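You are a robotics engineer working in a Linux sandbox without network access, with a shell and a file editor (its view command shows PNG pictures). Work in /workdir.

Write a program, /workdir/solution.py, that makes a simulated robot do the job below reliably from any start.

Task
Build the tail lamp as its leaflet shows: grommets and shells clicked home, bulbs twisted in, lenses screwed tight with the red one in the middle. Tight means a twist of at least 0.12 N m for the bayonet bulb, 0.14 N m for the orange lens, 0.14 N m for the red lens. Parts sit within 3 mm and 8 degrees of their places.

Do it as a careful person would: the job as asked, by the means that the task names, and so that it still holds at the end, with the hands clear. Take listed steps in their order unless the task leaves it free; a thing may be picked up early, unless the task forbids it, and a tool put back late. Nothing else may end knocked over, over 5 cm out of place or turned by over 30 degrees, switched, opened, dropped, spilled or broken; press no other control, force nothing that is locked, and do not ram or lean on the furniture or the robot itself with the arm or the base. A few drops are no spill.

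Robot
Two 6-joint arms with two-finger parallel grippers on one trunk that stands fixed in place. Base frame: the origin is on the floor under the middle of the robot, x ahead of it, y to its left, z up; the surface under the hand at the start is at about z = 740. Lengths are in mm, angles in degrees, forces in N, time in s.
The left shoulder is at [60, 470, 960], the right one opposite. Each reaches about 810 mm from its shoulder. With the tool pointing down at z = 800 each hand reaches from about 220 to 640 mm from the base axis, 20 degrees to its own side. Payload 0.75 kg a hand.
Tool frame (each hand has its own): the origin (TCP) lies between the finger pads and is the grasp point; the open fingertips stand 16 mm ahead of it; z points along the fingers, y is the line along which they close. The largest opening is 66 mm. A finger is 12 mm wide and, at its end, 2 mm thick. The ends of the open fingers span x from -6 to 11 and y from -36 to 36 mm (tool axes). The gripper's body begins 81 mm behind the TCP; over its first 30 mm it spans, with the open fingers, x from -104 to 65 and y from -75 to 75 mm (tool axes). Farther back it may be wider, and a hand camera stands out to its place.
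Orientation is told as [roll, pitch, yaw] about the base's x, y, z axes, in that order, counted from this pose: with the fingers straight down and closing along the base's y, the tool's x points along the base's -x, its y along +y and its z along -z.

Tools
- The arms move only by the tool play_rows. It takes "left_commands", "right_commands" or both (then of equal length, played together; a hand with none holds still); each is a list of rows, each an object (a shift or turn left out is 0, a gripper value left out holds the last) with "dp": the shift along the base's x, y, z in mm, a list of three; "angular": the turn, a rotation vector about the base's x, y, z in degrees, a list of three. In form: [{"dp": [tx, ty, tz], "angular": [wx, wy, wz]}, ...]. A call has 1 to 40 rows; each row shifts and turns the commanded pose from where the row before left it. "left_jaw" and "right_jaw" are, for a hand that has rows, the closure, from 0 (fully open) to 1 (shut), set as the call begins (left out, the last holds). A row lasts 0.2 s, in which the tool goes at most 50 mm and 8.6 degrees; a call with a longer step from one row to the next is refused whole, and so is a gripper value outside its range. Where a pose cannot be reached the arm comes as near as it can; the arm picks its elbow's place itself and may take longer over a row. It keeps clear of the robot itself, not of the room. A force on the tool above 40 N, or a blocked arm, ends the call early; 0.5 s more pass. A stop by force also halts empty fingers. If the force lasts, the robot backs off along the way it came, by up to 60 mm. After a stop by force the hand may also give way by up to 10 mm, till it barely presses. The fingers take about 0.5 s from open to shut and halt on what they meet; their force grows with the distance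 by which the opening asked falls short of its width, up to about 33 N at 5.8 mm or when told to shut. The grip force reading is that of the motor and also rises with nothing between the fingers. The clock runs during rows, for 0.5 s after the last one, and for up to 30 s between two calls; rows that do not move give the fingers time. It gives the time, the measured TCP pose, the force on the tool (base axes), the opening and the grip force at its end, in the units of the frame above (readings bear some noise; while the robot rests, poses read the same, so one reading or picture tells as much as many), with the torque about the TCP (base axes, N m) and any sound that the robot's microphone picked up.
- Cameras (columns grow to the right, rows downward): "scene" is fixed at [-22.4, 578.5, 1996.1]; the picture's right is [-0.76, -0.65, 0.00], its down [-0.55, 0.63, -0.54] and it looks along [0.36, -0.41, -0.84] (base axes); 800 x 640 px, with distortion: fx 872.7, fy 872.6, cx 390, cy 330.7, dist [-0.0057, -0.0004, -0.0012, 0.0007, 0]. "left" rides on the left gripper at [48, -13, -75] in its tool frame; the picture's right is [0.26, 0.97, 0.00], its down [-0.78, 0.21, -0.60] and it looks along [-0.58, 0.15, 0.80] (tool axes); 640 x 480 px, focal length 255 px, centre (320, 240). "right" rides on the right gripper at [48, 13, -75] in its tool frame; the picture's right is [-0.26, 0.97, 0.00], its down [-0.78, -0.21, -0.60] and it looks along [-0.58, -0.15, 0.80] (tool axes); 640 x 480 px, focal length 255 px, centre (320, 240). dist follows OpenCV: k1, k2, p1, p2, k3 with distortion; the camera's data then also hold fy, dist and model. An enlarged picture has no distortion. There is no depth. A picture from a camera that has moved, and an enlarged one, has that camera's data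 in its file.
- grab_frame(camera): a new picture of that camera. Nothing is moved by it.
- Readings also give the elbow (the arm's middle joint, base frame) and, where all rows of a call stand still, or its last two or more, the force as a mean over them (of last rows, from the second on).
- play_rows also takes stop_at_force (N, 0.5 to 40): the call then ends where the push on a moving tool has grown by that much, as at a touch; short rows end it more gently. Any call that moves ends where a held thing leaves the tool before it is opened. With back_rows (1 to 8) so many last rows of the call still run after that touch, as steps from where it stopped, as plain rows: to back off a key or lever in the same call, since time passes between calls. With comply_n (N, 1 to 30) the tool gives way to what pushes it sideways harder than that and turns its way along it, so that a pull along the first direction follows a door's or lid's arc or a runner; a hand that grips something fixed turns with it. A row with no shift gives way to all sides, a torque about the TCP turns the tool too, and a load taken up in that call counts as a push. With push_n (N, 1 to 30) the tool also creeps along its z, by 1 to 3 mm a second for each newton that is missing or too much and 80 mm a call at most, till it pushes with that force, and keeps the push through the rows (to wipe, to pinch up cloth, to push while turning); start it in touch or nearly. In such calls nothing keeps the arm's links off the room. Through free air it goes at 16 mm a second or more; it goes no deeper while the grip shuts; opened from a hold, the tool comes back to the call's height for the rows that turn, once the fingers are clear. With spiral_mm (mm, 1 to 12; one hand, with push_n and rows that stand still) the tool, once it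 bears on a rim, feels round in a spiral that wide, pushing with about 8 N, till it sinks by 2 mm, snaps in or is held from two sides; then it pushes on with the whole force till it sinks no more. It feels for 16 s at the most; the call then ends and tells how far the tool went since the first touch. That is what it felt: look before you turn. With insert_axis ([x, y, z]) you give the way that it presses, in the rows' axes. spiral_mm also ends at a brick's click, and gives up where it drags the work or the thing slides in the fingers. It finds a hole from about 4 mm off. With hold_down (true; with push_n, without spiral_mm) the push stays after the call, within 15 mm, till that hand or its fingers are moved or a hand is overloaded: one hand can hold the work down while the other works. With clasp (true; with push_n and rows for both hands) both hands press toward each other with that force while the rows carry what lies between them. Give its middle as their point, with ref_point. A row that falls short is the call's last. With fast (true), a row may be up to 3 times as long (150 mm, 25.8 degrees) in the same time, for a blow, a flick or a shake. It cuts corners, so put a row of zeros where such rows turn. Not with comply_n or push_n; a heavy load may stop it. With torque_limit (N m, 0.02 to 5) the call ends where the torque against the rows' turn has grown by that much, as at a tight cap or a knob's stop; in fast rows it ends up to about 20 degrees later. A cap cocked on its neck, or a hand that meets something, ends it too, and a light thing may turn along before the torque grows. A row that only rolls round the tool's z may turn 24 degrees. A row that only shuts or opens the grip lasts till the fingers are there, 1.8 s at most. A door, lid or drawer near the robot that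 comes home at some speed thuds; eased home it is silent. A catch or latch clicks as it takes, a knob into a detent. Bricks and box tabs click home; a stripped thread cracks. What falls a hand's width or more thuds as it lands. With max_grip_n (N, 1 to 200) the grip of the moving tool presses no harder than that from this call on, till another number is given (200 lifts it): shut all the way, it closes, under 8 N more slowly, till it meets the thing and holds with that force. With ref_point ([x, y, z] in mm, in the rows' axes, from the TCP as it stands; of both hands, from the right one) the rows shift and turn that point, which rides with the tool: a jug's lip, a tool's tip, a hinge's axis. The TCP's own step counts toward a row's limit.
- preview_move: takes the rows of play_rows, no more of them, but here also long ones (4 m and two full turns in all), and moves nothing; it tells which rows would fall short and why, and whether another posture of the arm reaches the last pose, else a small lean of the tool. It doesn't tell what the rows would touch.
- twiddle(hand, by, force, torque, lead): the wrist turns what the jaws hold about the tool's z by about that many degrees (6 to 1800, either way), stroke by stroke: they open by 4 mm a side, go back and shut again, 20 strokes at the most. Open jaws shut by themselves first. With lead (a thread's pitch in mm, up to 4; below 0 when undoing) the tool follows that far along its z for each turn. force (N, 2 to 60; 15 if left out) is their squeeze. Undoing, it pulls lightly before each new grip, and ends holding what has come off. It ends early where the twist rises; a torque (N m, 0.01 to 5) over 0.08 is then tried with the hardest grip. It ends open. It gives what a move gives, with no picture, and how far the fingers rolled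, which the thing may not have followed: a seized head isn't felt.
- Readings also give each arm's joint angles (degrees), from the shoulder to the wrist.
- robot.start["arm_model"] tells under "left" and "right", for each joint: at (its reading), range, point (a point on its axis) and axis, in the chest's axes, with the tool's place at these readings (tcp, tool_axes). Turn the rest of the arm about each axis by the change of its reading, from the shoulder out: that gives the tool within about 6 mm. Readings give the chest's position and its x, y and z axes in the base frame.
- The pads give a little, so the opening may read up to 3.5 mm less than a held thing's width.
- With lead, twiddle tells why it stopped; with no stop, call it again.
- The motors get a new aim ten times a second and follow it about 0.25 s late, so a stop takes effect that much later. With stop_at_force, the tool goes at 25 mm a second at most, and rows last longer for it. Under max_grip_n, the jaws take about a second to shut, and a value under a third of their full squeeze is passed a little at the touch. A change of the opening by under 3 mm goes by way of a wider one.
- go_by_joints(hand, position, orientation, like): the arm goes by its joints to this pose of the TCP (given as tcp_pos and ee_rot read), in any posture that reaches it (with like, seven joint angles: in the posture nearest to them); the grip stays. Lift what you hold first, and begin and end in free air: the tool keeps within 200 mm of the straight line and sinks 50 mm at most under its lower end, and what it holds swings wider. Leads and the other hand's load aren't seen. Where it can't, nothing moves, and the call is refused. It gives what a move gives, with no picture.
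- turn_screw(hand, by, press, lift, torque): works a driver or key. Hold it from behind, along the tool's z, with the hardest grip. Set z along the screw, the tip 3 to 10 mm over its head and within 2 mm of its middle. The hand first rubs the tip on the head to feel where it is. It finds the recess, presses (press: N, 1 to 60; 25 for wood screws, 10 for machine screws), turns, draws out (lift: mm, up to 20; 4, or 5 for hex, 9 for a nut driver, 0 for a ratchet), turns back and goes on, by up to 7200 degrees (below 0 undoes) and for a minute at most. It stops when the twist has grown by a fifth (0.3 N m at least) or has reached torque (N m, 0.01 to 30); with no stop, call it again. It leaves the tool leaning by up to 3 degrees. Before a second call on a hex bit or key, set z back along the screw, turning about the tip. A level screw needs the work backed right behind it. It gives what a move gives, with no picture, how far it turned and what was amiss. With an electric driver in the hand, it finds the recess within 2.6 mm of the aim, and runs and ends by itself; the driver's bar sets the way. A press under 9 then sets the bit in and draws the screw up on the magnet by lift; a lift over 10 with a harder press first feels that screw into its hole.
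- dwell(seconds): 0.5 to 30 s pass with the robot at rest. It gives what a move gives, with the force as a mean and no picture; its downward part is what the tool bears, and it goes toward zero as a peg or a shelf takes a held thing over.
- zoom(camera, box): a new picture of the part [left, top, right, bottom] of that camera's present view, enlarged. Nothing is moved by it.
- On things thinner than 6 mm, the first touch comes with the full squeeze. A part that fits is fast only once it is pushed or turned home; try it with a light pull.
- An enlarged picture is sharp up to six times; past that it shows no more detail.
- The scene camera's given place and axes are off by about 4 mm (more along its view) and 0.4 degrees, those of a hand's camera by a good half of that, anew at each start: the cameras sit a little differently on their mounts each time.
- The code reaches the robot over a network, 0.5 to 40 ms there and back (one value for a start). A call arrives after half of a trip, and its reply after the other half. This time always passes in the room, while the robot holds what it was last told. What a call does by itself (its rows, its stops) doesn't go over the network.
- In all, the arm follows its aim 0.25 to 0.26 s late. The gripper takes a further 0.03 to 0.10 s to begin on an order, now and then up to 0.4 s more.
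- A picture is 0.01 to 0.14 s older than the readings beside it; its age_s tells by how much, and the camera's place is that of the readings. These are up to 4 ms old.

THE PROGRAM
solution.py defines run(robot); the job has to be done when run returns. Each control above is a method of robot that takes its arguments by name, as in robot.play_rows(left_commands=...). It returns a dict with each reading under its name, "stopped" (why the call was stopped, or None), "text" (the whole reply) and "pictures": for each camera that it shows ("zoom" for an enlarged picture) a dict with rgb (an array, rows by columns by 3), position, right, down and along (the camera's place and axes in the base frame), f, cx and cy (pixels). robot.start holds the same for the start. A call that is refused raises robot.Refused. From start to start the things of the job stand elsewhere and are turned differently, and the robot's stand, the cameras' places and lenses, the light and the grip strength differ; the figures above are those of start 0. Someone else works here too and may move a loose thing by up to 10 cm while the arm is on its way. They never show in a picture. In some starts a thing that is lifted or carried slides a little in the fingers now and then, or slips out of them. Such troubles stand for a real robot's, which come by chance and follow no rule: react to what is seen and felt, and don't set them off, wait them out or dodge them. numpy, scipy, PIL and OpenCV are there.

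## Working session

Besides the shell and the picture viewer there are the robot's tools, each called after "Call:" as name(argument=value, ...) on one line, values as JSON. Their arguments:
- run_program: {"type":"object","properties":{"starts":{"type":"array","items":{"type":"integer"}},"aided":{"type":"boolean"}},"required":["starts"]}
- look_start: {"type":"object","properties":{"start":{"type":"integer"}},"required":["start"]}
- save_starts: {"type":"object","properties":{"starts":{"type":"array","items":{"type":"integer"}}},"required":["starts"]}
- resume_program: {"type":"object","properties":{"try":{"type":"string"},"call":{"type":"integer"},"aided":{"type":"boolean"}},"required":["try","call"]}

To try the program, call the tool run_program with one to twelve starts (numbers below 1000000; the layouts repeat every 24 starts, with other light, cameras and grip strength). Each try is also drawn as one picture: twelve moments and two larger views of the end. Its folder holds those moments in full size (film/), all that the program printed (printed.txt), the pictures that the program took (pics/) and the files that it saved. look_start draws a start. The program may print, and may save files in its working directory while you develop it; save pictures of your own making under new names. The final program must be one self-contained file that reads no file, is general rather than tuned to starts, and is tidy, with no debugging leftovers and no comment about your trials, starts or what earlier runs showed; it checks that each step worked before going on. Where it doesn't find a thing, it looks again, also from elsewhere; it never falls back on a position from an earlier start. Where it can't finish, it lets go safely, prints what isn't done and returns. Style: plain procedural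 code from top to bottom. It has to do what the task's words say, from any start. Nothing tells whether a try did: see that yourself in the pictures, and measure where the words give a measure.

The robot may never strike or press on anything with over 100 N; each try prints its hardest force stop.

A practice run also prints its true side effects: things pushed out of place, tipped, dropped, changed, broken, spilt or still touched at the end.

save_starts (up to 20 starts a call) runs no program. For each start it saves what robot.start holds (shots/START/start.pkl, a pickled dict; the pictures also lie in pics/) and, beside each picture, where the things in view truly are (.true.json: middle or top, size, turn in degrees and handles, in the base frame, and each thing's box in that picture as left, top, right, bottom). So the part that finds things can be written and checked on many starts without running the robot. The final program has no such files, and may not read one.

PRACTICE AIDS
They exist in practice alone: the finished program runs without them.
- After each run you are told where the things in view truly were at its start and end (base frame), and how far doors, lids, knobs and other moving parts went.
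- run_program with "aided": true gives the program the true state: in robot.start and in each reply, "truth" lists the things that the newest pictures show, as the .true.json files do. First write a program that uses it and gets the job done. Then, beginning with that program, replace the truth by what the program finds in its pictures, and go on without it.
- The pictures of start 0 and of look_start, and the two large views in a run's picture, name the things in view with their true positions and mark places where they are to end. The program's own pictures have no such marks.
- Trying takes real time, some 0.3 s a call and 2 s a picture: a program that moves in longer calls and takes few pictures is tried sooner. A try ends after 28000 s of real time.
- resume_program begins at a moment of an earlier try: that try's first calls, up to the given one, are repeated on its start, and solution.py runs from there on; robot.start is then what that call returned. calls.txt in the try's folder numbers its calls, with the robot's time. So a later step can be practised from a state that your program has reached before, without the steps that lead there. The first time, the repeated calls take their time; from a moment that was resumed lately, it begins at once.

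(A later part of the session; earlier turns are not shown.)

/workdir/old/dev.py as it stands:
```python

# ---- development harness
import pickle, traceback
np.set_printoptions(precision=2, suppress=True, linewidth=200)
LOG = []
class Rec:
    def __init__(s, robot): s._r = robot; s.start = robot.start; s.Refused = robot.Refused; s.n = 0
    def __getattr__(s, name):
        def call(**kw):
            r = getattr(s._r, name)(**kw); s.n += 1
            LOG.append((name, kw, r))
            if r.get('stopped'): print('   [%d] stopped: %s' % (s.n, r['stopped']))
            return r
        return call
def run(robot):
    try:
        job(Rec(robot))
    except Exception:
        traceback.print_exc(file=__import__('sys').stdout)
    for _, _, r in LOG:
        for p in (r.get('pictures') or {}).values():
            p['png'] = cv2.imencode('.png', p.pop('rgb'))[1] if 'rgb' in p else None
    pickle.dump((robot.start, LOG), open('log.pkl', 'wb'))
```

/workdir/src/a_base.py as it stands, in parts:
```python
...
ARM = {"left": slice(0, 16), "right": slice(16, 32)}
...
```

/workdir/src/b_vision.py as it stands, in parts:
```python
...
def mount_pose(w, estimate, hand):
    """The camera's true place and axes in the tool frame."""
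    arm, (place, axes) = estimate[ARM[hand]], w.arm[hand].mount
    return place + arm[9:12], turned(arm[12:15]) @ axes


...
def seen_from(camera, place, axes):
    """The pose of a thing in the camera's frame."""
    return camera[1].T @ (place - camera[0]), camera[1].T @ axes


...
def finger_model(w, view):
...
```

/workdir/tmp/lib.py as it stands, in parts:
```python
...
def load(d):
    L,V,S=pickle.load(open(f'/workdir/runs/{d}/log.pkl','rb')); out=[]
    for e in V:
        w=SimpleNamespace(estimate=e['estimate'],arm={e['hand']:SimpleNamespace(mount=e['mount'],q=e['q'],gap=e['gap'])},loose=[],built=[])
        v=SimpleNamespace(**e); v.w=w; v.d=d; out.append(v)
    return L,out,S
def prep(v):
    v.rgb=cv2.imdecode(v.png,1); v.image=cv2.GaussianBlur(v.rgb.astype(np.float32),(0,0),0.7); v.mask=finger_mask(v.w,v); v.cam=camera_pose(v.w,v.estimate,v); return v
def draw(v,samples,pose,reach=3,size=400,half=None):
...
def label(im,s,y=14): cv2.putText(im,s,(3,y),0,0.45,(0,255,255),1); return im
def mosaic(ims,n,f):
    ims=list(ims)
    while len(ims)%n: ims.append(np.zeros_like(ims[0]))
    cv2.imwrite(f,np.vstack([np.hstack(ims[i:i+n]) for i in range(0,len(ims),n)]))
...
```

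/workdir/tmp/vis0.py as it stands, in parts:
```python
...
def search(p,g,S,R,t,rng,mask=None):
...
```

```bash
cd /workdir; cat src/f_job.py src/dev.py build.sh; cat tmp/lib.py
```

```text
# ---------------------------------------------------------------- handling parts

GRIP = 25


def level_over(w):
    """The height at which a thing clears all that stands about."""
    return max([815] + [part.place[2] + part.kind.height + 18 for part in w.loose + w.built])


def leave(w, hand, top):
    """Lifts the fingertips clear of something so high."""
    here = tip_place(w, hand)
    glide(w, hand, np.r_[here[:2], max(top + 22, here[2] + 5)], speed=10)


def let_go(w, hand, gap):
    slacken(w, hand, 3, **jaw(hand, gap))
    w.arm[hand].held = None


def holding(w, hand):
    arm = w.arm[hand]
    return arm.held is not None and arm.gap > arm.held.kind.width - 6


def still_holding(w, hand):
    if not holding(w, hand):
        raise Trouble("the %s slipped out of the fingers" % w.arm[hand].held.kind.name)


def hover(w, plan):
    """Brings the open hand over the part, drawn back so that its camera sees it."""
    hand, part, kind = plan.hand, plan.part, plan.part.kind
    rise = max(part.place[2] + kind.height + 22, 810) - part.place[2] - kind.grip
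    for tilt in np.arange(plan.tilt, plan.tilt - 31, -3):
        back = min(rise * np.tan(np.radians(tilt)), 45) * rz(plan.heading)[:, 0]
        point = part.place + (kind.grip + rise) * UP - back
        if joints_for(w, hand, point, plan.heading, tilt)[4] > 14:
            break
    carry(w, hand, point, plan.heading, tilt, level=level_over(w) + 15, **jaw(hand, OPENING))


def grasp(w, plan):
    """Takes the part of the plan; False if it, or what stands round it, is no longer where it was."""
    hand, part, kind = plan.hand, plan.part, plan.part.kind
    arm = w.arm[hand]
    hover(w, plan)
    place, merit = locate(w, hand, part, standing(part))
    P('locate', kind.name, hand, 'tilt', plan.tilt, arm.tilt, place, place - part.place, 'merit %.2f' % merit, truth_of(kind, place))
    if merit < 1.0:
        w.loose = without(w.loose, part)
        take_stock(w, look(w, hand), ALL_KINDS)
        return False
    stand = min(kind.stands, key=lambda z: abs(z - place[2]))
    part.place = np.r_[place[:2], stand]
    take_stock(w, look(w, hand), KINDS["left" if place[1] > 0 else "right"])
    place[2] = np.clip(place[2], stand - 1.5, stand + 1.5)
    if clearance(w, hand_shape(open_gap(kind)), place + kind.grip * UP, attitude(plan.heading, plan.tilt)) < -1:
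        return False
    glide(w, hand, place + (kind.grip + 9) * UP, lean=(plan.heading, plan.tilt), **jaw(hand, open_gap(kind)))
    reached = approach(w, hand, place + kind.grip * UP, within=0.7)
    P('at part', reached, tip_place(w, hand) - place - kind.grip * UP, arm.load)
    if reached or tip_place(w, hand)[2] < place[2] + kind.grip + 2.5:
        slacken(w, hand, 5, **jaw(hand, 0), max_grip_n=GRIP)
        P('shut', arm.gap, tip_place(w, hand) - place - kind.grip * UP, arm.load)
        if abs(arm.gap - kind.width) < 3:
            tcp, axes = true_pose(w.estimate, hand, arm.q)
            arm.held = SimpleNamespace(kind=kind, tip=(place - tcp) @ axes * [1, 0, 1], tilt=arm.tilt, roll=0.0)
            w.loose = without(w.loose, part)
            glide(w, hand, tip_place(w, hand, arm.held.tip) + 22 * UP, arm.held.tip, speed=6)
            return True
        let_go(w, hand, open_gap(kind))
    leave(w, hand, place[2] + kind.height)
    return False


def bring_over(w, hand, goal, rise):
    """Carries the held part upright to so high above goal."""
    held = w.arm[hand].held
    merit, heading, tilt = max((merit - abs(more), heading, held.tilt + more) for more in (0, 2, 4, 6, 9, -3, -6)
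                               for merit, heading in [best_heading(w, hand, held.kind, goal, held.tilt + more)])
    if merit == -np.inf:
        raise Trouble("the %s has turned in the fingers" % held.kind.name)
    carry(w, hand, *reaching(w, hand, goal + rise * UP, heading, tilt, held.tip), held.tip, level=level_over(w))
    still_holding(w, hand)


def line_up(w, hand, point):
    """Brings the held part's underside upright onto point, looking at it till it sits still."""
    arm = w.arm[hand]
    held = arm.held
    for _ in range(3):
        glide(w, hand, point + 6 * UP, held.tip, lean=(arm.heading, held.tilt))
        approach(w, hand, point, held.tip, within=0.5)
        still_holding(w, hand)
        shift = sight_held(w, hand) if held.kind.vague < 0.02 else 0
        if shift < 1.2:
            break
    if shift > 0.3:
        approach(w, hand, point, held.tip, within=0.5)


def sink(w, hand, point, tip, force):
    """Lowers tip to point, or till it bears with this force; gives by how much it stays above point."""
    for _ in range(20):
        error = point - tip_place(w, hand, tip)
        P('  sink', -error, w.arm[hand].load, w.arm[hand].gap)
        if error[2] > -0.6 or w.arm[hand].load > force:
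            break
        aside = np.linalg.norm(error[:2])
        down = np.clip(error[2], -2.5 if aside < 1 else -1.2, -1.2)
        nudge(w, hand, np.r_[error[:2] * np.clip(1 - 0.3 / (aside + 1e-6), 0, 0.75), down], tip)
    return -error[2]


def set_down(w, hand, spot):
    """Stands the held part on the table."""
    held = w.arm[hand].held
    bring_over(w, hand, spot, 30)
    sight_held(w, hand)
    line_up(w, hand, spot + 5 * UP)
    sink(w, hand, spot - 1.5 * UP, held.tip, 6)
    let_go(w, hand, open_gap(held.kind))
    w.loose.append(thing(held.kind, spot))
    leave(w, hand, TABLE + held.kind.height)


def fetch(w, kind, goal):
    """Takes up a part of this kind in such a way that it can be put at goal; gives the hand."""
    for _ in range(10):
        if not any(part.kind is kind for part in w.loose):
            for hand in sorted(HANDS, key=lambda hand: hand != w.working):
                if missing(w, kind) > 0:
                    survey(w, hand, [kind], tip_place(w, w.working))
        if not any(part.kind is kind for part in w.loose):
            raise Trouble("no %s was found" % kind.name)
        plan = plan_fetch(w, kind, goal)
        if plan is None:
            raise Trouble("no %s can be reached" % kind.name)
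        call_on(w, plan.hand)
        if grasp(w, plan):
            if plan.goal is goal:
                return plan.hand
            set_down(w, plan.hand, plan.goal)
    raise Trouble("no %s could be picked up" % kind.name)


def insert(w, hand, y):
    """Lowers the held part into its guide, as far as it has to be led, feeling for the way in."""
    arm = w.arm[hand]
    held, kind = arm.held, arm.held.kind
    force, stride = (4, 0.8) if kind in (REFLECTOR, BULB) else (6, 1.2)
    for attempt in range(3):
        if attempt:
            glide(w, hand, on_plate(w, 0, y, kind.entry + 20), held.tip)
        else:
            bring_over(w, hand, on_plate(w, 0, y, kind.seat), kind.entry - kind.seat + 20)
        before = on_plate(w, 0, y, 0) - tip_place(w, hand)
        found = sight_plate(w, look(w, hand, WIDE), (5, 4, 3, 2))
        P('plate %.2f' % found, on_plate(w, 0, y, 0) - tip_place(w, hand) - before, 'tilt', arm.tilt, 'q', arm.q)
        sight_held(w, hand)
        line_up(w, hand, on_plate(w, 0, y, kind.entry + 2.5))
        for step in np.array([(0, 0), (1, 0), (0, 1), (-1, 0), (0, -1), (2, 0), (-2, 0)]) * stride * (1 + attempt / 2):
            point = on_plate(w, 0, y, kind.free) + rz(arm.heading)[:, :2] @ step
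            if step.any():
                P('  feel', step)
                nudge(w, hand, (point - tip_place(w, hand, held.tip)) * [1, 1, 0], held.tip)
            if sink(w, hand, point, held.tip, force + attempt) < 1.8:
                return
            still_holding(w, hand)
    raise Trouble("the %s does not go in" % kind.name)


def push_till_click(w, hand, tip, snaps):
    while w.snaps == snaps and w.arm[hand].load < 18 and tip_place(w, hand)[2] > PLATE_TOP + 8:
        push(w, hand, 2.5, tip)
        P('  push', tip_place(w, hand, tip) - on_plate(w, 0, 0, 0), w.arm[hand].load)


def is_seated(w, hand, part):
    place, merit = locate(w, hand, part, lambda eye: part_model(part.kind, eye, part.kind.sunk))
    P('seated?', part.kind.name, place - part.place, 'merit %.2f' % merit, truth_of(part.kind, place))
    return merit > 0.9 and apart(place, part.place) < 4 and abs(place[2] - part.place[2]) < 5


def put_in(w, kind, y):
    """Puts one part in its place on the plate."""
    if built(w, kind, y):
        return
    hand = fetch(w, kind, on_plate(w, 0, y, kind.seat))
    snaps = w.snaps
    insert(w, hand, y)
    if kind is SHELL:
        push_till_click(w, hand, w.arm[hand].held.tip, snaps)
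    if w.popped and kind in LENSES:
        raise Trouble("a shell came loose under the lens")
    let_go(w, hand, open_gap(kind))
    part = thing(kind, on_plate(w, 0, y, kind.seat))
    leave(w, hand, part.place[2] + kind.height)
    if not is_seated(w, hand, part):
        raise Trouble("the %s is not in its place" % kind.name)
    part.y, part.clicked = y, w.snaps > snaps
    w.built.append(part)


def built(w, kind, y):
    return next((part for part in w.built if part.kind is kind and part.y == y), None)


# ---------------------------------------------------------------- pressing and twisting

def plan_stroke(w, point, spans):
    """The hand, the first heading, the span and the tilt for turning a part at point."""
    ways = [(span - 6 * tilt, hand, bearing(hand, point) + span / 2, span, tilt)
            for span in spans for hand in HANDS for tilt in range(35)]
    for _, hand, first, span, tilt in sorted(ways, reverse=True):
        if all(within_reach(joints_for(w, hand, point + 4 * UP, first - turn, tilt)) for turn in (0, span / 2, span)):
            return hand, first, span, tilt
    raise Trouble("a socket is out of reach")


def come_over(w, hand, point, heading, tilt):
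    """Brings the open hand to a point over the plate and takes the plate's bearings anew."""
    call_on(w, hand)
    carry(w, hand, point, heading, tilt, level=level_over(w) + 10, **jaw(hand, OPENING))
    before = on_plate(w, 0, 0, 0) - tip_place(w, hand)
    found = sight_plate(w, look(w, hand, WIDE), (5, 4, 3, 2))
    P('over', hand, tilt, 'plate %.2f' % found, on_plate(w, 0, 0, 0) - tip_place(w, hand) - before)


def press(w, part):
    """Presses on a part's top with the fingertips; tells whether it clicked."""
    kind, hand, snaps = part.kind, w.working, w.snaps
    if apart(tip_place(w, hand), part.place) > 15 or w.arm[hand].tilt > 33:
        hand, heading, _, tilt = plan_stroke(w, part.place + (kind.height + 4) * UP, [0])
        come_over(w, hand, part.place + (kind.height + 45) * UP, heading, tilt)
    top = on_plate(w, 0, part.y, kind.seat + kind.height)
    glide(w, hand, top + 10 * UP, END, **jaw(hand, {GROMMET.name: 0, SHELL.name: 16.5, REFLECTOR.name: 39.5}[kind.name]))
    approach(w, hand, top + 3 * UP, END)
    sink(w, hand, top - 0.5 * UP, END, 4)
    push_till_click(w, hand, END, snaps)
    leave(w, hand, top[2] + 21 * (kind is REFLECTOR))
    return w.snaps > snaps


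def click_home(w, kind, y):
    part = built(w, kind, y)
    part.clicked = part.clicked or press(w, part)
    if not part.clicked:
        raise Trouble("the %s did not click" % kind.name)


def mend(w, y):
    """Presses home again what was heard to come loose, beginning nearest to y."""
    for place in sorted(SOCKETS + HOLES, key=lambda place: abs(place - y)) * 2:
        part = built(w, REFLECTOR, place) or built(w, SHELL, place) or built(w, GROMMET, place)
        if w.popped and part and not any(built(w, kind, place) for kind in LENSES):
            press(w, part)
    if w.popped:
        raise Trouble("a part has come loose")


def tighten(w, kind, y):
    """Turns a part clockwise, stroke by stroke and bearing down lightly, till it resists enough."""
    spans, strokes, stride, pitch, torque = ((100,), 3, 10, 0, 0.2) if kind is BULB else ((150, 120, 100, 80), 12, 15, 2, 0.26)
    height, gap = kind.seat + kind.grip + (kind is BULB), min(2 * kind.radius + 9, OPENING)
    hand, first, span, tilt = plan_stroke(w, on_plate(w, 0, y, height), spans)
    arm = w.arm[hand]
    come_over(w, hand, on_plate(w, 0, y, kind.seat + kind.height + 22), first, tilt)
    point = on_plate(w, 0, y, height)
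    for stroke in range(strokes):
        glide(w, hand, point + (3 if stroke else 8) * UP, lean=(first, tilt), **jaw(hand, gap))
        approach(w, hand, point, within=0.5)
        slacken(w, hand, 5, **jaw(hand, 0), max_grip_n=200 if stroke and kind is BULB else GRIP)
        P(' shut', tip_place(w, hand) - point, arm.gap, arm.load, REC.last[hand + '_grasp_force'])
        if abs(arm.gap - kind.width) > 3:
            raise Trouble("the %s is not in its socket" % kind.name)
        tcp, axes = true_pose(w.estimate, hand, arm.q)
        tip = (point - tcp) @ axes * [1, 0, 1]
        axis, turn, twist = tip_place(w, hand, tip), 0, 0
        while turn < span and twist < torque:
            turn = min(turn + (stride if twist < 0.14 else 7), span)
            glide(w, hand, axis - pitch * turn / 360 * UP, tip, lean=(first - turn, tilt), lead=yielding(w, hand, 4.5))
            twist = arm.twist
            P('  turn', turn, tip_place(w, hand, tip) - axis, arm.load, arm.twist)
        let_go(w, hand, gap)
        if twist >= torque:
            leave(w, hand, point[2] - kind.grip + kind.height)
            return
    raise Trouble("the %s does not get tight" % kind.name)


# ---------------------------------------------------------------- the job

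def recover(w):
    """Gets the working hand free and empty after a mishap, and looks for what it has lost."""
    hand = w.working
    arm, place = w.arm[hand], tip_place(w, hand)
    if not holding(w, hand):
        let_go(w, hand, min(arm.gap + 10, OPENING))
    glide(w, hand, np.r_[place[:2], max(place[2], level_over(w) + 15 + 45 * holding(w, hand))], speed=10)
    take_aim(w, hand)
    if holding(w, hand):
        set_down(w, hand, (free_spots(w, arm.held.kind) or [None])[0])
    lost = [kind for kind in ALL_KINDS if missing(w, kind) > 0]
    if lost:
        study(w, hand, lost, place)
        survey(w, hand, lost, place)


def persist(w, step, kind, y):
    """Does a step, and tries it afresh after a mishap."""
    for attempt in range(4):
        try:
            if attempt:
                recover(w)
                mend(w, y)
            step(w, kind, y)
            return mend(w, y)
        except Trouble as trouble:
            P('TROUBLE', trouble)
            if attempt == 3 or 'was found' in str(trouble):
                raise


def prepare(w):
    for hand in HANDS:
        take_aim(w, hand)
    park(w, "left")
    for hand in HANDS[::-1]:
        call_on(w, hand)
        calibrate(w, hand)
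    P(w.estimate)
    for hand, centre in (("left", (440, 290)), ("right", (500, -240))):
        survey(w, hand, KINDS[hand], np.array(centre))
    P([(t.kind.name, t.place[:2].round().tolist(), round(t.merit, 2)) for t in w.loose])


def steps():
    out = [(step, GROMMET, y) for y in HOLES[::-1] for step in (put_in, click_home)]
    out += [(put_in, kind, y) for kind in (SPRING, DISC) for y in SOCKETS[::-1]]
    out += [(step, SHELL, y) for y in SOCKETS[::-1] for step in (put_in, click_home)]
    out += [(put_in, kind, y) for kind in (REFLECTOR, BULB) for y in SOCKETS]
    out += [(tighten, BULB, y) for y in SOCKETS]
    lenses = list(zip((ORANGE_LENS, RED_LENS, ORANGE_LENS), SOCKETS))
    return out + [(put_in, kind, y) for kind, y in lenses] + [(tighten, kind, y) for kind, y in lenses[::-1]]


def study(w, hand, lost, place):
    for swing in (0, 50):
        heading = bearing(hand, place) + swing * SIDE[hand]
        for tilt in range(0, 45, 5):
            point = np.r_[place[:2], TABLE + 190] - rz(heading)[:, 0] * 190 * np.tan(np.radians(tilt + 12))
            if within_reach(joints_for(w, hand, point, heading, tilt)):
                carry(w, hand, point, heading, tilt, **jaw(hand, OPENING))
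                look(w, hand); look(w, hand, WIDE)
                P('LOST', [k.name for k in lost], place, [(t['name'], t['centre'], t['tilt'], t['yaw']) for t in REC.truth if t['tilt'] > 3 or t['name'].split()[-1] == lost[0].name.split()[-1]])
                break


def job(robot):
    w, first = resumed(robot)
    if w is None:
        w = new_world(robot)
        prepare(w)
    for index, (step, kind, y) in list(enumerate(steps()))[first:]:
        snapshot(w, index)
        P('==== STEP', index, step.__name__, kind.name, y)
        persist(w, step, kind, y)
    park(w, w.working)
    P('ALL DONE')
    print('all done')


# ---- development harness
import pickle, traceback, sys, time, os, copy
np.set_printoptions(precision=1, suppress=True, linewidth=200)
LOG, VIEWS, SNAP, TRUE = [], [], {}, {}
RESUME = globals().get('RESUME')
class Rec:
    def __init__(s, robot): s._r = robot; s.start = robot.start; s.Refused = robot.Refused; s.n = 0; s.t = 0; s.truth = robot.start.get('truth', [])
    def __getattr__(s, name):
        def call(**kw):
            r = getattr(s._r, name)(**kw); s.n += 1; s.t = r.get('time', s.t); s.truth = r.get('truth', s.truth); s.last = r
            LOG.append((s.n, name, {k: (len(v) if k.endswith('commands') else v) for k, v in kw.items()}, {k: v for k, v in r.items() if k not in ('pictures', 'text', 'truth')}))
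            if r.get('stopped'): P('STOPPED', r['stopped'])
            if r.get('heard'): P('HEARD', r['heard'])
            return r
        return call
def P(*a):
    print('[%d %.0fs]' % (REC.n, REC.t), *a, file=OUT, flush=True)
def truth_of(kind, place):
    word = dict(grommet='mount', spring='coil', shell='holder', reflector='chrome', bulb='bayonet').get(kind.name, kind.name.replace('rivet disc', 'brown'))
    T = sorted([t for t in REC.truth if t['name'].startswith(word)], key=lambda t: apart(np.array(t['centre']), place))
    return 'TRUE %s tilt %s' % (T[0]['centre'], T[0]['tilt']) if T else ''
def snapshot(w, index):
    d = copy.copy(w); d.robot = None; SNAP[index] = (REC.n, pickle.dumps(d))
def resumed(robot):
    if not RESUME: return None, 0
    n, blob = pickle.load(open('/workdir/runs/%s/log.pkl' % RESUME[0], 'rb'))[2][RESUME[1]]
    w = pickle.loads(blob); w.robot = robot; robot.n = n; K = {k.name: k for k in ALL_KINDS}
    for p in w.loose + w.built: p.kind = K[p.kind.name]
    return w, RESUME[1]
_look = look
def look(w, hand, box=None):
    v = _look(w, hand, box); held = w.arm[hand].held
    VIEWS.append(dict(n=REC.n, hand=hand, gap=v.gap, f=v.f, centre=v.centre, q=v.q, box=box, estimate=w.estimate.copy(), truth=REC.truth, tag=TRUE.get('tag'),
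                      held=held and (held.kind.name, held.tip.copy(), held.tilt, held.roll), built=[(p.kind.name, p.place) for p in w.built], loose=[(p.kind.name, p.place) for p in w.loose],
                      png=cv2.imencode('.jpg', v.rgb, [1, 97, cv2.IMWRITE_JPEG_SAMPLING_FACTOR, cv2.IMWRITE_JPEG_SAMPLING_FACTOR_444])[1], mount=w.arm[hand].mount, caller=[f.name for f in traceback.extract_stack()[-5:-1]]))
    return v
_job = globals().get('job') or run
def run(robot):
    global OUT, REC
    OUT = open('notes.txt', 'w'); REC = Rec(robot)
    try:
        _job(REC)
    except Exception:
        traceback.print_exc(file=OUT); print(traceback.format_exc().splitlines()[-1])
    pickle.dump((LOG, VIEWS, SNAP), open('log.pkl', 'wb'))
#!/bin/bash
cd /workdir; cat src/a_base.py src/b_vision.py src/c_parts.py src/d_plan.py src/e_find.py "$@" > solution.py; python3 -c "import solution"
import sys,pickle,glob,time,os; sys.path.insert(0,'/workdir')
for f in ('a_base','b_vision','c_parts','d_plan','e_find'): exec(open(f'/workdir/src/{f}.py').read())
np.set_printoptions(precision=2,suppress=True,linewidth=200)
NM = {'coil': SPRING, 'brown': DISC, 'holder': SHELL, 'chrome': REFLECTOR, 'bayonet': BULB, 'orange': ORANGE_LENS, 'red': RED_LENS, 'mounting': GROMMET}
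def load(d):
    L,V,S=pickle.load(open(f'/workdir/runs/{d}/log.pkl','rb')); out=[]
    for e in V:
        w=SimpleNamespace(estimate=e['estimate'],arm={e['hand']:SimpleNamespace(mount=e['mount'],q=e['q'],gap=e['gap'])},loose=[],built=[])
        v=SimpleNamespace(**e); v.w=w; v.d=d; out.append(v)
    return L,out,S
def prep(v):
    v.rgb=cv2.imdecode(v.png,1); v.image=cv2.GaussianBlur(v.rgb.astype(np.float32),(0,0),0.7); v.mask=finger_mask(v.w,v); v.cam=camera_pose(v.w,v.estimate,v); return v
def draw(v,samples,pose,reach=3,size=400,half=None):
    at,normal,sight=projected(v,samples,pose); im=v.rgb[...,::-1].copy()
    off,wt=find_edges(v,at,normal,samples[:,9],reach)
    c=(at.min(0)+at.max(0))/2; h=half or (at.max(0)-at.min(0)).max()/2*1.15; s=size/2/h
    M=np.array([[s,0,size/2-s*c[0]],[0,s,size/2-s*c[1]]]); im=cv2.warpAffine(im,M,(size,size),flags=cv2.INTER_CUBIC)
    im=(255*(im/255.)**0.75).astype(np.uint8)
    for a,k,o,t in zip(at,sight,off,wt):
        if k: cv2.circle(im,tuple(((M@np.r_[a,1])*16).astype(int)),16,(0,255,0) if t>.2 and abs(o)<reach/2 else (0,0,255),-1,cv2.LINE_AA,4)
    return im
def label(im,s,y=14): cv2.putText(im,s,(3,y),0,0.45,(0,255,255),1); return im
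def mosaic(ims,n,f):
    ims=list(ims)
    while len(ims)%n: ims.append(np.zeros_like(ims[0]))
    cv2.imwrite(f,np.vstack([np.hstack(ims[i:i+n]) for i in range(0,len(ims),n)]))
def truths(V):
    T = []
    for v in V:
        for t in v.truth:
            k = NM.get(t['name'].split()[0])
            if k and not any(np.linalg.norm(u.place[:2] - t['centre'][:2]) < 3 and u.kind is k for u in T): T.append(thing(k, np.r_[t['centre'][:2], k.stands[0]]))
    B = sorted([t.place for t in T if t.kind is BULB], key=lambda p: -p[1]); dd = B[-1] - B[0]; dd *= 45 / np.linalg.norm(dd)
    for i in range(2, 5):
        p = B[0] + i * dd
        if not any(np.linalg.norm(u.place[:2] - p[:2]) < 9 for u in T): T.append(thing(BULB if i < 3 else GROMMET, np.r_[p[:2], 744 if i < 3 else 750]))
    return T
```

```bash
cd /workdir; for d in runs/027_*; do echo "== $d $(tail -1 $d/notes.txt | cut -c1-100)"; grep -E "TROUBLE|STOPPED|LOST|HEARD" $d/notes.txt | grep -v "HEARD.*snap" | cut -c1-330; done; echo; grep -v -E "sink|turn|push" runs/027_start42/notes.txt | cut -c1-260
```

```text
== runs/027_start24 [1065 1569s] ALL DONE
[490 653s] HEARD pop
[553 730s] HEARD pop
[595 776s] HEARD pop
== runs/027_start26 [1001 1488s] ALL DONE
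[514 674s] HEARD pop
[586 768s] HEARD pop
== runs/027_start27 [1047 1515s] ALL DONE
[514 658s] HEARD pop
[562 709s] HEARD pop
== runs/027_start28 [972 1387s] ALL DONE
[522 642s] HEARD pop
== runs/027_start30 [1017 1458s] ALL DONE
[528 654s] HEARD pop
[561 692s] HEARD pop
== runs/027_start31 [1108 1586s] ALL DONE
[499 641s] HEARD pop
[538 690s] HEARD pop
[674 881s] HEARD pop
[692 894s] TROUBLE a shell came loose under the lens
[756 987s] HEARD pop
[767 995s] TROUBLE a shell came loose under the lens
== runs/027_start32 [989 1431s] ALL DONE
[495 622s] HEARD pop
[533 672s] HEARD pop
[566 710s] HEARD pop
== runs/027_start33 [1073 1537s] ALL DONE
[521 647s] HEARD pop
[595 740s] HEARD pop
== runs/027_start39 [996 1426s] ALL DONE
[481 609s] HEARD pop
[509 648s] HEARD pop
[545 688s] HEARD pop
[583 746s] HEARD pop
== runs/027_start42 <run_path>.Trouble: no grommet could be picked up
[109 183s] TROUBLE no grommet could be picked up
[182 281s] TROUBLE no grommet could be picked up
[254 376s] TROUBLE no grommet could be picked up
[328 473s] TROUBLE no grommet could be picked up
== runs/027_start43 [1024 1493s] ALL DONE
[481 611s] HEARD pop
[517 656s] HEARD pop
== runs/027_start47 [1021 1517s] ALL DONE
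[414 549s] HEARD pop
[521 688s] HEARD pop
[591 779s] HEARD pop

[24 49s] [ -0.2   0.1   0.1  -0.6   0.8  -1.3  -0.2   3.    1.1  -0.4  -0.6  -0.7  -0.   -0.    0.   -0.1  -0.   -0.1   0.4   3.4  -1.4   6.9  -0.   -3.2   7.7  -1.1   0.3   6.    0.    0.   -0.4  -0.1 494.7
  30.9 765.8   0.3]
[41 86s] [('rivet disc', [390.0, 338.0], np.float64(1.66)), ('rivet disc', [453.0, 237.0], np.float64(1.59)), ('spring', [372.0, 257.0], np.float64(1.54)), ('rivet disc', [422.0, 288.0], np.float64(1.53)), ('shell', [439.0, 369.0], np.float64(1.44)), ('spring'
[41 86s] ==== STEP 0 put_in grommet -136.0
[43 91s] locate grommet right tilt 2 2 [ 455.8 -391.4  749.8] [-1.5 -2.2 -0.2] merit 1.86 
[47 96s] at part False [1.1 0.2 5.6] 14.5
[50 102s] locate grommet right tilt 2 2 [ 459.2 -389.9  750.1] [3.4 1.5 0.1] merit 1.90 
[54 107s] at part False [2.  1.7 5.6] 8.0
[57 111s] locate grommet right tilt 2 2 [ 459.3 -389.8  750.2] [0.1 0.1 0.2] merit 1.91 
[60 115s] at part False [-1.2 -0.3  5.4] 7.0
[63 119s] locate grommet right tilt 2 2 [ 459.4 -389.9  750. ] [ 0.2 -0.1  0. ] merit 1.91 
[67 124s] at part False [1.9 0.3 5.4] 11.5
[70 128s] locate grommet right tilt 2 2 [ 461.8 -389.3  750. ] [ 2.3  0.6 -0. ] merit 1.90 
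[74 133s] at part False [2.  0.3 5.3] 8.8
[77 139s] locate grommet right tilt 2 2 [ 461.  -390.4  750. ] [-0.8 -1.1  0. ] merit 1.91 
[81 144s] at part False [ 0.5 -0.7  5.3] 16.9
[84 149s] locate grommet right tilt 2 2 [ 465.9 -388.2  749.9] [ 4.9  2.2 -0.1] merit 1.88 
[88 154s] at part False [2.2 0.6 5.6] 9.2
[91 159s] locate grommet right tilt 2 2 [ 466.1 -389.1  750.2] [ 0.2 -0.8  0.2] merit 1.89 
[94 163s] at part False [-1.4 -1.5  5.2] 7.0
[97 167s] locate grommet right tilt 2 2 [ 466.7 -388.9  750. ] [0.6 0.2 0. ] merit 1.89 
[101 172s] at part False [2.1 0.1 5.7] 10.0
[104 176s] locate grommet right tilt 2 2 [ 468.8 -388.2  750.1] [2.2 0.7 0.1] merit 1.87 
[108 181s] at part False [1.5 0.1 5.3] 9.0
[109 183s] TROUBLE no grommet could be picked up
[114 190s] locate grommet right tilt 2 2 [ 471.4 -386.7  750. ] [ 2.6  1.5 -0. ] merit 1.90 
[118 196s] at part False [1.7 0.9 5.5] 7.4
[121 201s] locate grommet right tilt 2 2 [ 470.2 -387.8  750. ] [-1.2 -1.1 -0. ] merit 1.90 
[125 206s] at part False [1.8 0.2 5.7] 13.0
[128 210s] locate grommet right tilt 2 2 [ 473.  -387.1  750.1] [2.8 0.7 0.1] merit 1.86 
[132 215s] at part False [1.9 0.5 5.3] 7.2
[135 219s] locate grommet right tilt 2 2 [ 474.2 -386.9  750.1] [1.2 0.2 0.1] merit 1.87 
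[139 224s] at part False [2.4 0.1 5.4] 9.0
[142 228s] locate grommet right tilt 2 2 [ 475.5 -386.4  750.2] [1.3 0.4 0.2] merit 1.90 
[146 233s] at part False [ 1.4 -0.1  5.2] 8.1
[149 238s] locate grommet right tilt 2 2 [ 477.6 -385.7  750.2] [2.  0.7 0.2] merit 1.88 
[153 243s] at part False [2.3 0.8 5.2] 8.4
[156 247s] locate grommet right tilt 2 2 [ 479.2 -384.9  750. ] [1.7 0.8 0. ] merit 1.88 
[160 252s] at part False [ 1.4 -0.3  5.6] 11.1
[163 256s] locate grommet right tilt 2 2 [ 481.4 -384.3  750.1] [2.1 0.5 0.1] merit 1.87 
[167 261s] at part False [ 2.8 -0.   5.6] 6.3
[170 265s] locate grommet right tilt 2 2 [ 482.5 -384.   750.2] [1.1 0.4 0.2] merit 1.90 
[174 270s] at part False [ 1.6 -0.3  5.1] 10.5
[177 274s] locate grommet right tilt 2 2 [ 485.  -383.4  750.1] [2.5 0.6 0.1] merit 1.88 
[181 279s] at part False [ 2.7 -0.2  5.3] 9.4
[182 281s] TROUBLE no grommet could be picked up
[187 287s] locate grommet right tilt 2 2 [ 487.1 -382.3  750.2] [2.1 1.1 0.2] merit 1.88 
[191 292s] at part False [ 1.8 -0.1  5.2] 7.0
[194 296s] locate grommet right tilt 2 2 [ 488.5 -381.6  749.8] [ 1.4  0.7 -0.2] merit 1.88 
[198 301s] at part False [1.9 0.9 5.5] 7.9
[201 305s] locate grommet right tilt 2 2 [ 488.5 -381.8  749.8] [-0.  -0.2 -0.2] merit 1.89 
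[205 310s] at part False [1.7 0.1 5.7] 9.0
[208 314s] locate grommet right tilt 2 2 [ 489.9 -381.7  750.2] [1.5 0.1 0.2] merit 1.87 
[212 320s] at part False [ 1.7 -0.3  5.3] 8.8
[215 324s] locate grommet right tilt 2 2 [ 491.5 -381.3  750.1] [1.6 0.5 0.1] merit 1.89 
[219 329s] at part False [ 2.  -0.1  5.3] 7.4
[222 333s] locate grommet right tilt 2 2 [ 492.9 -380.8  750. ] [1.4 0.4 0. ] merit 1.87 
[226 338s] at part False [2.  0.7 5.5] 6.4
[229 342s] locate grommet right tilt 2 2 [ 492.6 -380.8  750. ] [-0.3 -0.  -0. ] merit 1.89 
[233 348s] at part False [ 1.7 -0.2  5.5] 7.7
[236 352s] locate grommet right tilt 2 2 [ 492.7 -381.   749.9] [ 0.1 -0.1 -0.1] merit 1.89 
[239 356s] at part False [-1.4 -0.5  5.6] 6.3
[242 360s] locate grommet right tilt 2 2 [ 492.7 -380.8  750.3] [-0.   0.2  0.3] merit 1.89 
[246 365s] at part False [1.  0.3 4.9] 8.8
[249 369s] locate grommet right tilt 2 2 [ 493.4 -380.6  749.9] [ 0.8  0.2 -0.1] merit 1.89 
[253 374s] at part False [1.7 0.2 5.4] 10.3
[254 376s] TROUBLE no grommet could be picked up
[259 382s] locate grommet right tilt 2 2 [ 495.8 -380.2  749.9] [ 2.4  0.4 -0.1] merit 1.88 
[263 387s] at part False [1.9 0.2 5.6] 8.2
[266 392s] locate grommet right tilt 2 2 [ 497.2 -379.4  750.2] [1.4 0.8 0.2] merit 1.87 
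[270 397s] at part False [ 1.7 -0.5  5.2] 8.0
[273 401s] locate grommet right tilt 2 2 [ 497.8 -379.2  750.2] [0.6 0.2 0.2] merit 1.88 
[278 407s] at part False [ 1.7 -0.2  5.1] 11.5
[281 411s] locate grommet right tilt 2 2 [ 498.2 -379.2  750. ] [ 0.4  0.  -0. ] merit 1.87 
[285 416s] at part False [1.7 0.1 5.5] 6.3
[288 420s] locate grommet right tilt 2 2 [ 498.4 -379.1  750.2] [0.2 0.  0.2] merit 1.89 
[292 425s] at part False [ 0.8 -0.2  5.1] 12.5
[295 429s] locate grommet right tilt 2 2 [ 499.5 -379.1  750.2] [1.1 0.1 0.2] merit 1.87 
[299 434s] at part False [ 1.9 -0.1  5.2] 7.0
[302 438s] locate grommet right tilt 2 2 [ 500.4 -378.6  750. ] [ 0.9  0.5 -0. ] merit 1.89 
[306 443s] at part False [2.1 0.9 5.5] 8.3
[309 447s] locate grommet right tilt 2 2 [ 501.8 -378.2  750.1] [1.4 0.4 0.1] merit 1.87 
[313 452s] at part False [ 1.6 -0.1  5.2] 8.9
[316 457s] locate grommet right tilt 2 2 [ 503.7 -377.8  749.9] [ 1.9  0.5 -0.1] merit 1.84 
[320 462s] at part False [2.  0.5 5.5] 7.7
[323 466s] locate grommet right tilt 2 2 [ 502.7 -378.2  749.9] [-1.1 -0.5 -0.1] merit 1.88 
[327 471s] at part False [ 1.8 -0.2  5.4] 11.9
[328 473s] TROUBLE no grommet could be picked up
Traceback (most recent call last):
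  File "solution.py", line 1430, in run
    _job(REC)
    ~~~~^^^^^
  File "solution.py", line 1383, in job
    persist(w, step, kind, y)
    ~~~~~~~^^^^^^^^^^^^^^^^^^
  File "solution.py", line 1332, in persist
    step(w, kind, y)
    ~~~~^^^^^^^^^^^^
  File "solution.py", line 1204, in put_in
    hand = fetch(w, kind, on_plate(w, 0, y, kind.seat))
  File "solution.py", line 1159, in fetch
    raise Trouble("no %s could be picked up" % kind.name)
<run_path>.Trouble: no grommet could be picked up
```

View /workdir/runs/027_start42/film.png

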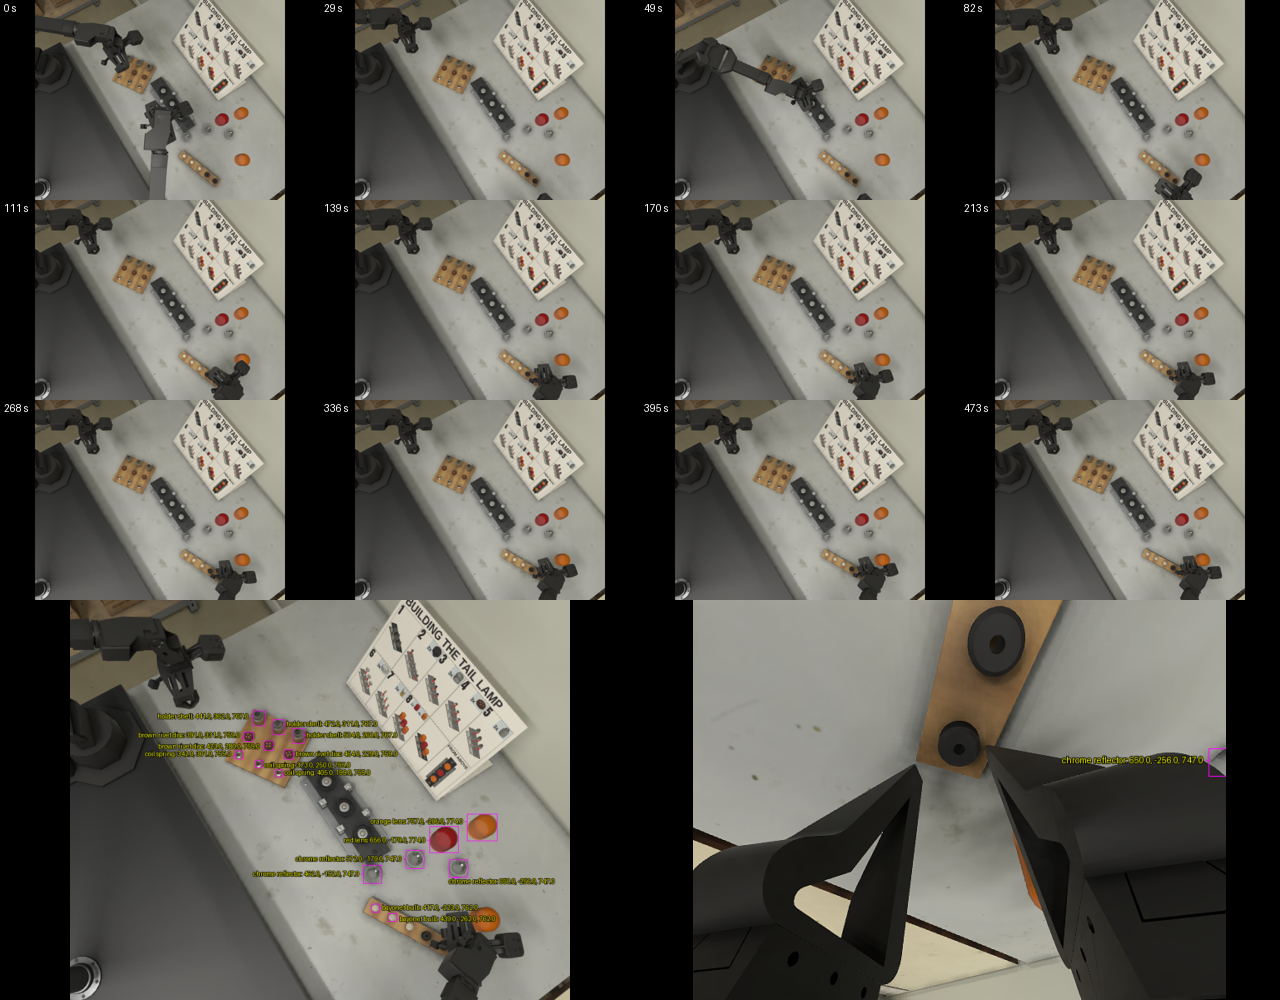

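```bash
cd /workdir; for d in runs/026_* runs/027_*; do python3 - $d <<'E'
import sys,re,numpy as np
np.set_printoptions(precision=1,suppress=True,linewidth=200)
t=open(sys.argv[1]+'/notes.txt').read()
m=re.search(r'\] \[([^\]]*)\]',t); x=np.array(m.group(1).split(),float)
print(sys.argv[1][5:],x[3:6],x[6:9],x[9:15],'|',x[19:22],x[22:25],x[25:31])
E
done
cat > tmp/c42.py <<'E'
from lib import *
L,V,S=load('027_start42')
ims=[]
for v in V[:6]:
    prep(v)
    for est in (v.estimate,):
        w=v.w
        s=finger_model(w,v); pose=seen_from(mount_pose(w,est,v.hand),np.zeros(3),np.eye(3))
        b=SimpleNamespace(**{**vars(v),'mask':np.zeros_like(v.mask)})
        ims.append(label(draw(b,s,pose,size=500),'%d %s gap %.1f %s'%(v.n,v.hand,v.gap,est[ARM[v.hand]][9:15])))
mosaic(ims,3,'c42.png')
E
cd tmp && python3 c42.py
```

```text
027_start24 [-2. -2.  2.] [-0.4 -0.9 -0.4] [ 1.5  0.7 -0.9  0.1  0.2 -0. ] | [-1.2 -1.9  0.2] [ 0.7  1.  -0.1] [-2.4 -2.2  3.8 -0.1  0.1  0.3]
027_start26 [0.2 0.2 2.1] [1.7 1.8 0.1] [-1.3  1.5 -0.6  0.   0.1  0. ] | [ 0.8 -1.7  1.5] [-1.4 -2.2 -0.9] [ 1.2 -1.1  0.   0.   0.2  0.2]
027_start27 [-9.4 -0.5  3.6] [-5.  -4.7  0.1] [ 1.   1.3  1.1 -0.2 -0.1 -0.3] | [-0.3 -0.9 -0.9] [4.9 5.2 0.1] [ 1.2  0.3 -1.8  0.2  0.1 -0.2]
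027_start28 [-1.  -1.8  2. ] [-2.5 -1.2 -0.2] [-0.5 -1.5 -2.   0.1  0.  -0.2] | [-1.5  0.9 -0.3] [2.7 1.3 1. ] [-3.3 -0.2  0.1  0.1 -0.1 -0.1]
027_start30 [4.1 0.7 0.9] [1.4 6.3 0.3] [ 2.3 -2.2  1.4  0.1  0.1 -0.1] | [ 5.6 -1.5  0.2] [-1.3 -6.   1.7] [-0.7 -1.9  0.9 -0.2  0.1 -0. ]
027_start31 [ 1.4 -0.1 -2.6] [ 2.2  1.5 -1.3] [-1.2 -1.9 -0.6  0.1 -0.1  0.1] | [ 1.8 -2.7  4.3] [-2.1 -1.3  0.1] [-1.8 -1.8  1.2 -0.  -0.  -0.1]
027_start32 [ 3.4 -1.7 -0.9] [ 6.3 -1.6  0.9] [-3.  -0.7  3.5 -0.   0.1 -0.1] | [-6.5 -0.2 -1.1] [-6.3  1.3  0.5] [ 0.6 -0.3 -1.7  0.1 -0.2  0. ]
027_start33 [ 1.3 -1.   2.2] [0.8 2.9 0.6] [-0.9 -2.   0.9  0.2  0.2 -0.3] | [ 1.4 -1.9 -1.2] [-0.8 -3.   0. ] [-1.4 -1.2  3.2  0.2  0.1  0.2]
027_start39 [-1.4  3.1 -0.1] [ 1.7 -1.6  1.1] [-0.9 -0.1  2.  -0.  -0.  -0.1] | [-1.   1.4  3.3] [-1.4  1.5 -0.9] [-0.9  0.   3.1  0.1 -0.1 -0.1]
027_start42 [-0.6  0.8 -1.3] [-0.2  3.   1.1] [-0.4 -0.6 -0.7 -0.  -0.   0. ] | [ 3.4 -1.4  6.9] [-0.  -3.2  7.7] [-1.1  0.3  6.   0.   0.  -0.4]
027_start43 [0.5 0.2 2.1] [0.5 0.1 0.2] [-1.3  0.2 -2.7 -0.   0.2  0. ] | [-0.2  0.2 -1.1] [-0.6 -0.1  1. ] [ 1.4 -1.8 -5.6  0.1 -0.1  0.1]
027_start47 [ 1.1  0.7 -2.6] [0.7 1.6 0.9] [ 1.2  0.3 -3.9 -0.1 -0.1  0.1] | [ 2.  -0.2 -1.1] [-0.4 -1.6 -0.2] [-2.3 -1.  -0.1  0.2  0.1  0.1]Traceback (most recent call last):
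  File "<stdin>", line 4, in <module>
ValueError: could not convert string to float: '18.6,'
Traceback (most recent call last):
  File "<stdin>", line 4, in <module>
ValueError: could not convert string to float: '18.6,'
Traceback (most recent call last):
  File "<stdin>", line 4, in <module>
ValueError: could not convert string to float: '18.6,'
Traceback (most recent call last):
  File "<stdin>", line 4, in <module>
ValueError: could not convert string to float: '18.6,'
Traceback (most recent call last):
  File "<stdin>", line 4, in <module>
ValueError: could not convert string to float: '18.4,'
Traceback (most recent call last):
  File "<stdin>", line 4, in <module>
ValueError: could not convert string to float: '18.6,'
```

```bash
cd /workdir; for d in runs/027_*; do echo "== $d"; grep -B4 "HEARD pop" $d/notes.txt | cut -c1-120 | grep -v "^--" | awk '{print}' | grep -E "HEARD|turn|STEP|sink|shut" | tail -40 | awk 'BEGIN{ORS=""} /HEARD/{print prev" => "$0"\n"} {prev=$0}'; done
```

```text
== runs/027_start24
[475 638s] shut 41.3 [1.6 0.7 1. ] 0.1 => [490 653s] HEARD pop
[552 730s]   sink [ 0.7 -0.6  0.8] 1.0 16.7 => [553 730s] HEARD pop
[594 775s]   sink [ 0.6 -0.2  3.5] 3.9 17.1 => [595 776s] HEARD pop
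== runs/027_start26
[497 656s] shut 17.6 [-0.   0.6  0.8] -0.2 => [514 674s] HEARD pop
[585 767s]   sink [ 1.2 -0.1  1.6] 0.8 17.2 => [586 768s] HEARD pop
== runs/027_start27
[513 657s]   sink [ 1.4 -0.9  3. ] 2.9 17.2 => [514 658s] HEARD pop
[561 708s]   sink [0.6 0.  3.9] 3.9 16.9 => [562 709s] HEARD pop
== runs/027_start28
[521 642s]   sink [ 1.1 -0.4  2.7] 2.6 17.5 => [522 642s] HEARD pop
== runs/027_start30
[527 654s]   sink [ 0.8 -0.5  1.2] 0.9 17.6 => [528 654s] HEARD pop
[560 691s]   sink [0.6 0.7 4.1] 2.1 17.3 => [561 692s] HEARD pop
== runs/027_start31
[498 640s]   sink [-0.1 -1.6  4.6] 4.7 17.1 => [499 641s] HEARD pop
[537 689s]   sink [0.6 0.5 1.2] 1.3 17.3 => [538 690s] HEARD pop
[672 874s] shut 55.3 [0.2 0.3 1.4] 0.4 => [674 881s] HEARD pop
[754 980s] shut 55.6 [ 0.  -0.2  0.9] 0.3 => [756 987s] HEARD pop
== runs/027_start32
[494 621s]   sink [0.5 0.1 6.1] 1.9 17.5 => [495 622s] HEARD pop
[532 671s]   sink [1.2 1.1 3. ] 2.8 17.4 => [533 672s] HEARD pop
[565 709s]   sink [0.5 0.8 2. ] 1.5 17.6 => [566 710s] HEARD pop
== runs/027_start33
[520 647s]   sink [ 1.4 -0.   4. ] 3.4 17.2 => [521 647s] HEARD pop
[594 739s]   sink [ 1.  -0.5  1.9] 3.5 17.1 => [595 740s] HEARD pop
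== runs/027_start39
[480 608s]   sink [1.4 0.1 4.7] 1.2 17.3 => [481 609s] HEARD pop
[500 636s] shut 17.3 [ 0.7 -0.4 -0.2] 1.8 => [509 648s] HEARD pop
[544 687s]   sink [1.1 0.4 3.1] 0.5 17.6 => [545 688s] HEARD pop
[582 744s]  shut [-0.2 -0.2 -3.2] 17.5 -0.6 23.9 => [583 746s] HEARD pop
== runs/027_start42
== runs/027_start43
[480 610s]   sink [-0.3  0.3  5.5] 2.0 17.2 => [481 611s] HEARD pop
[516 655s]   sink [1.  1.  3.1] 4.0 17.4 => [517 656s] HEARD pop
== runs/027_start47
[413 548s]   sink [0.3 0.8 0.7] 1.6 42.0 => [414 549s] HEARD pop
[520 687s]   sink [ 0.9 -0.2  4.4] 3.7 17.5 => [521 688s] HEARD pop
[590 778s]   sink [0.9 1.1 2.4] 2.6 17.5 => [591 779s] HEARD pop
```

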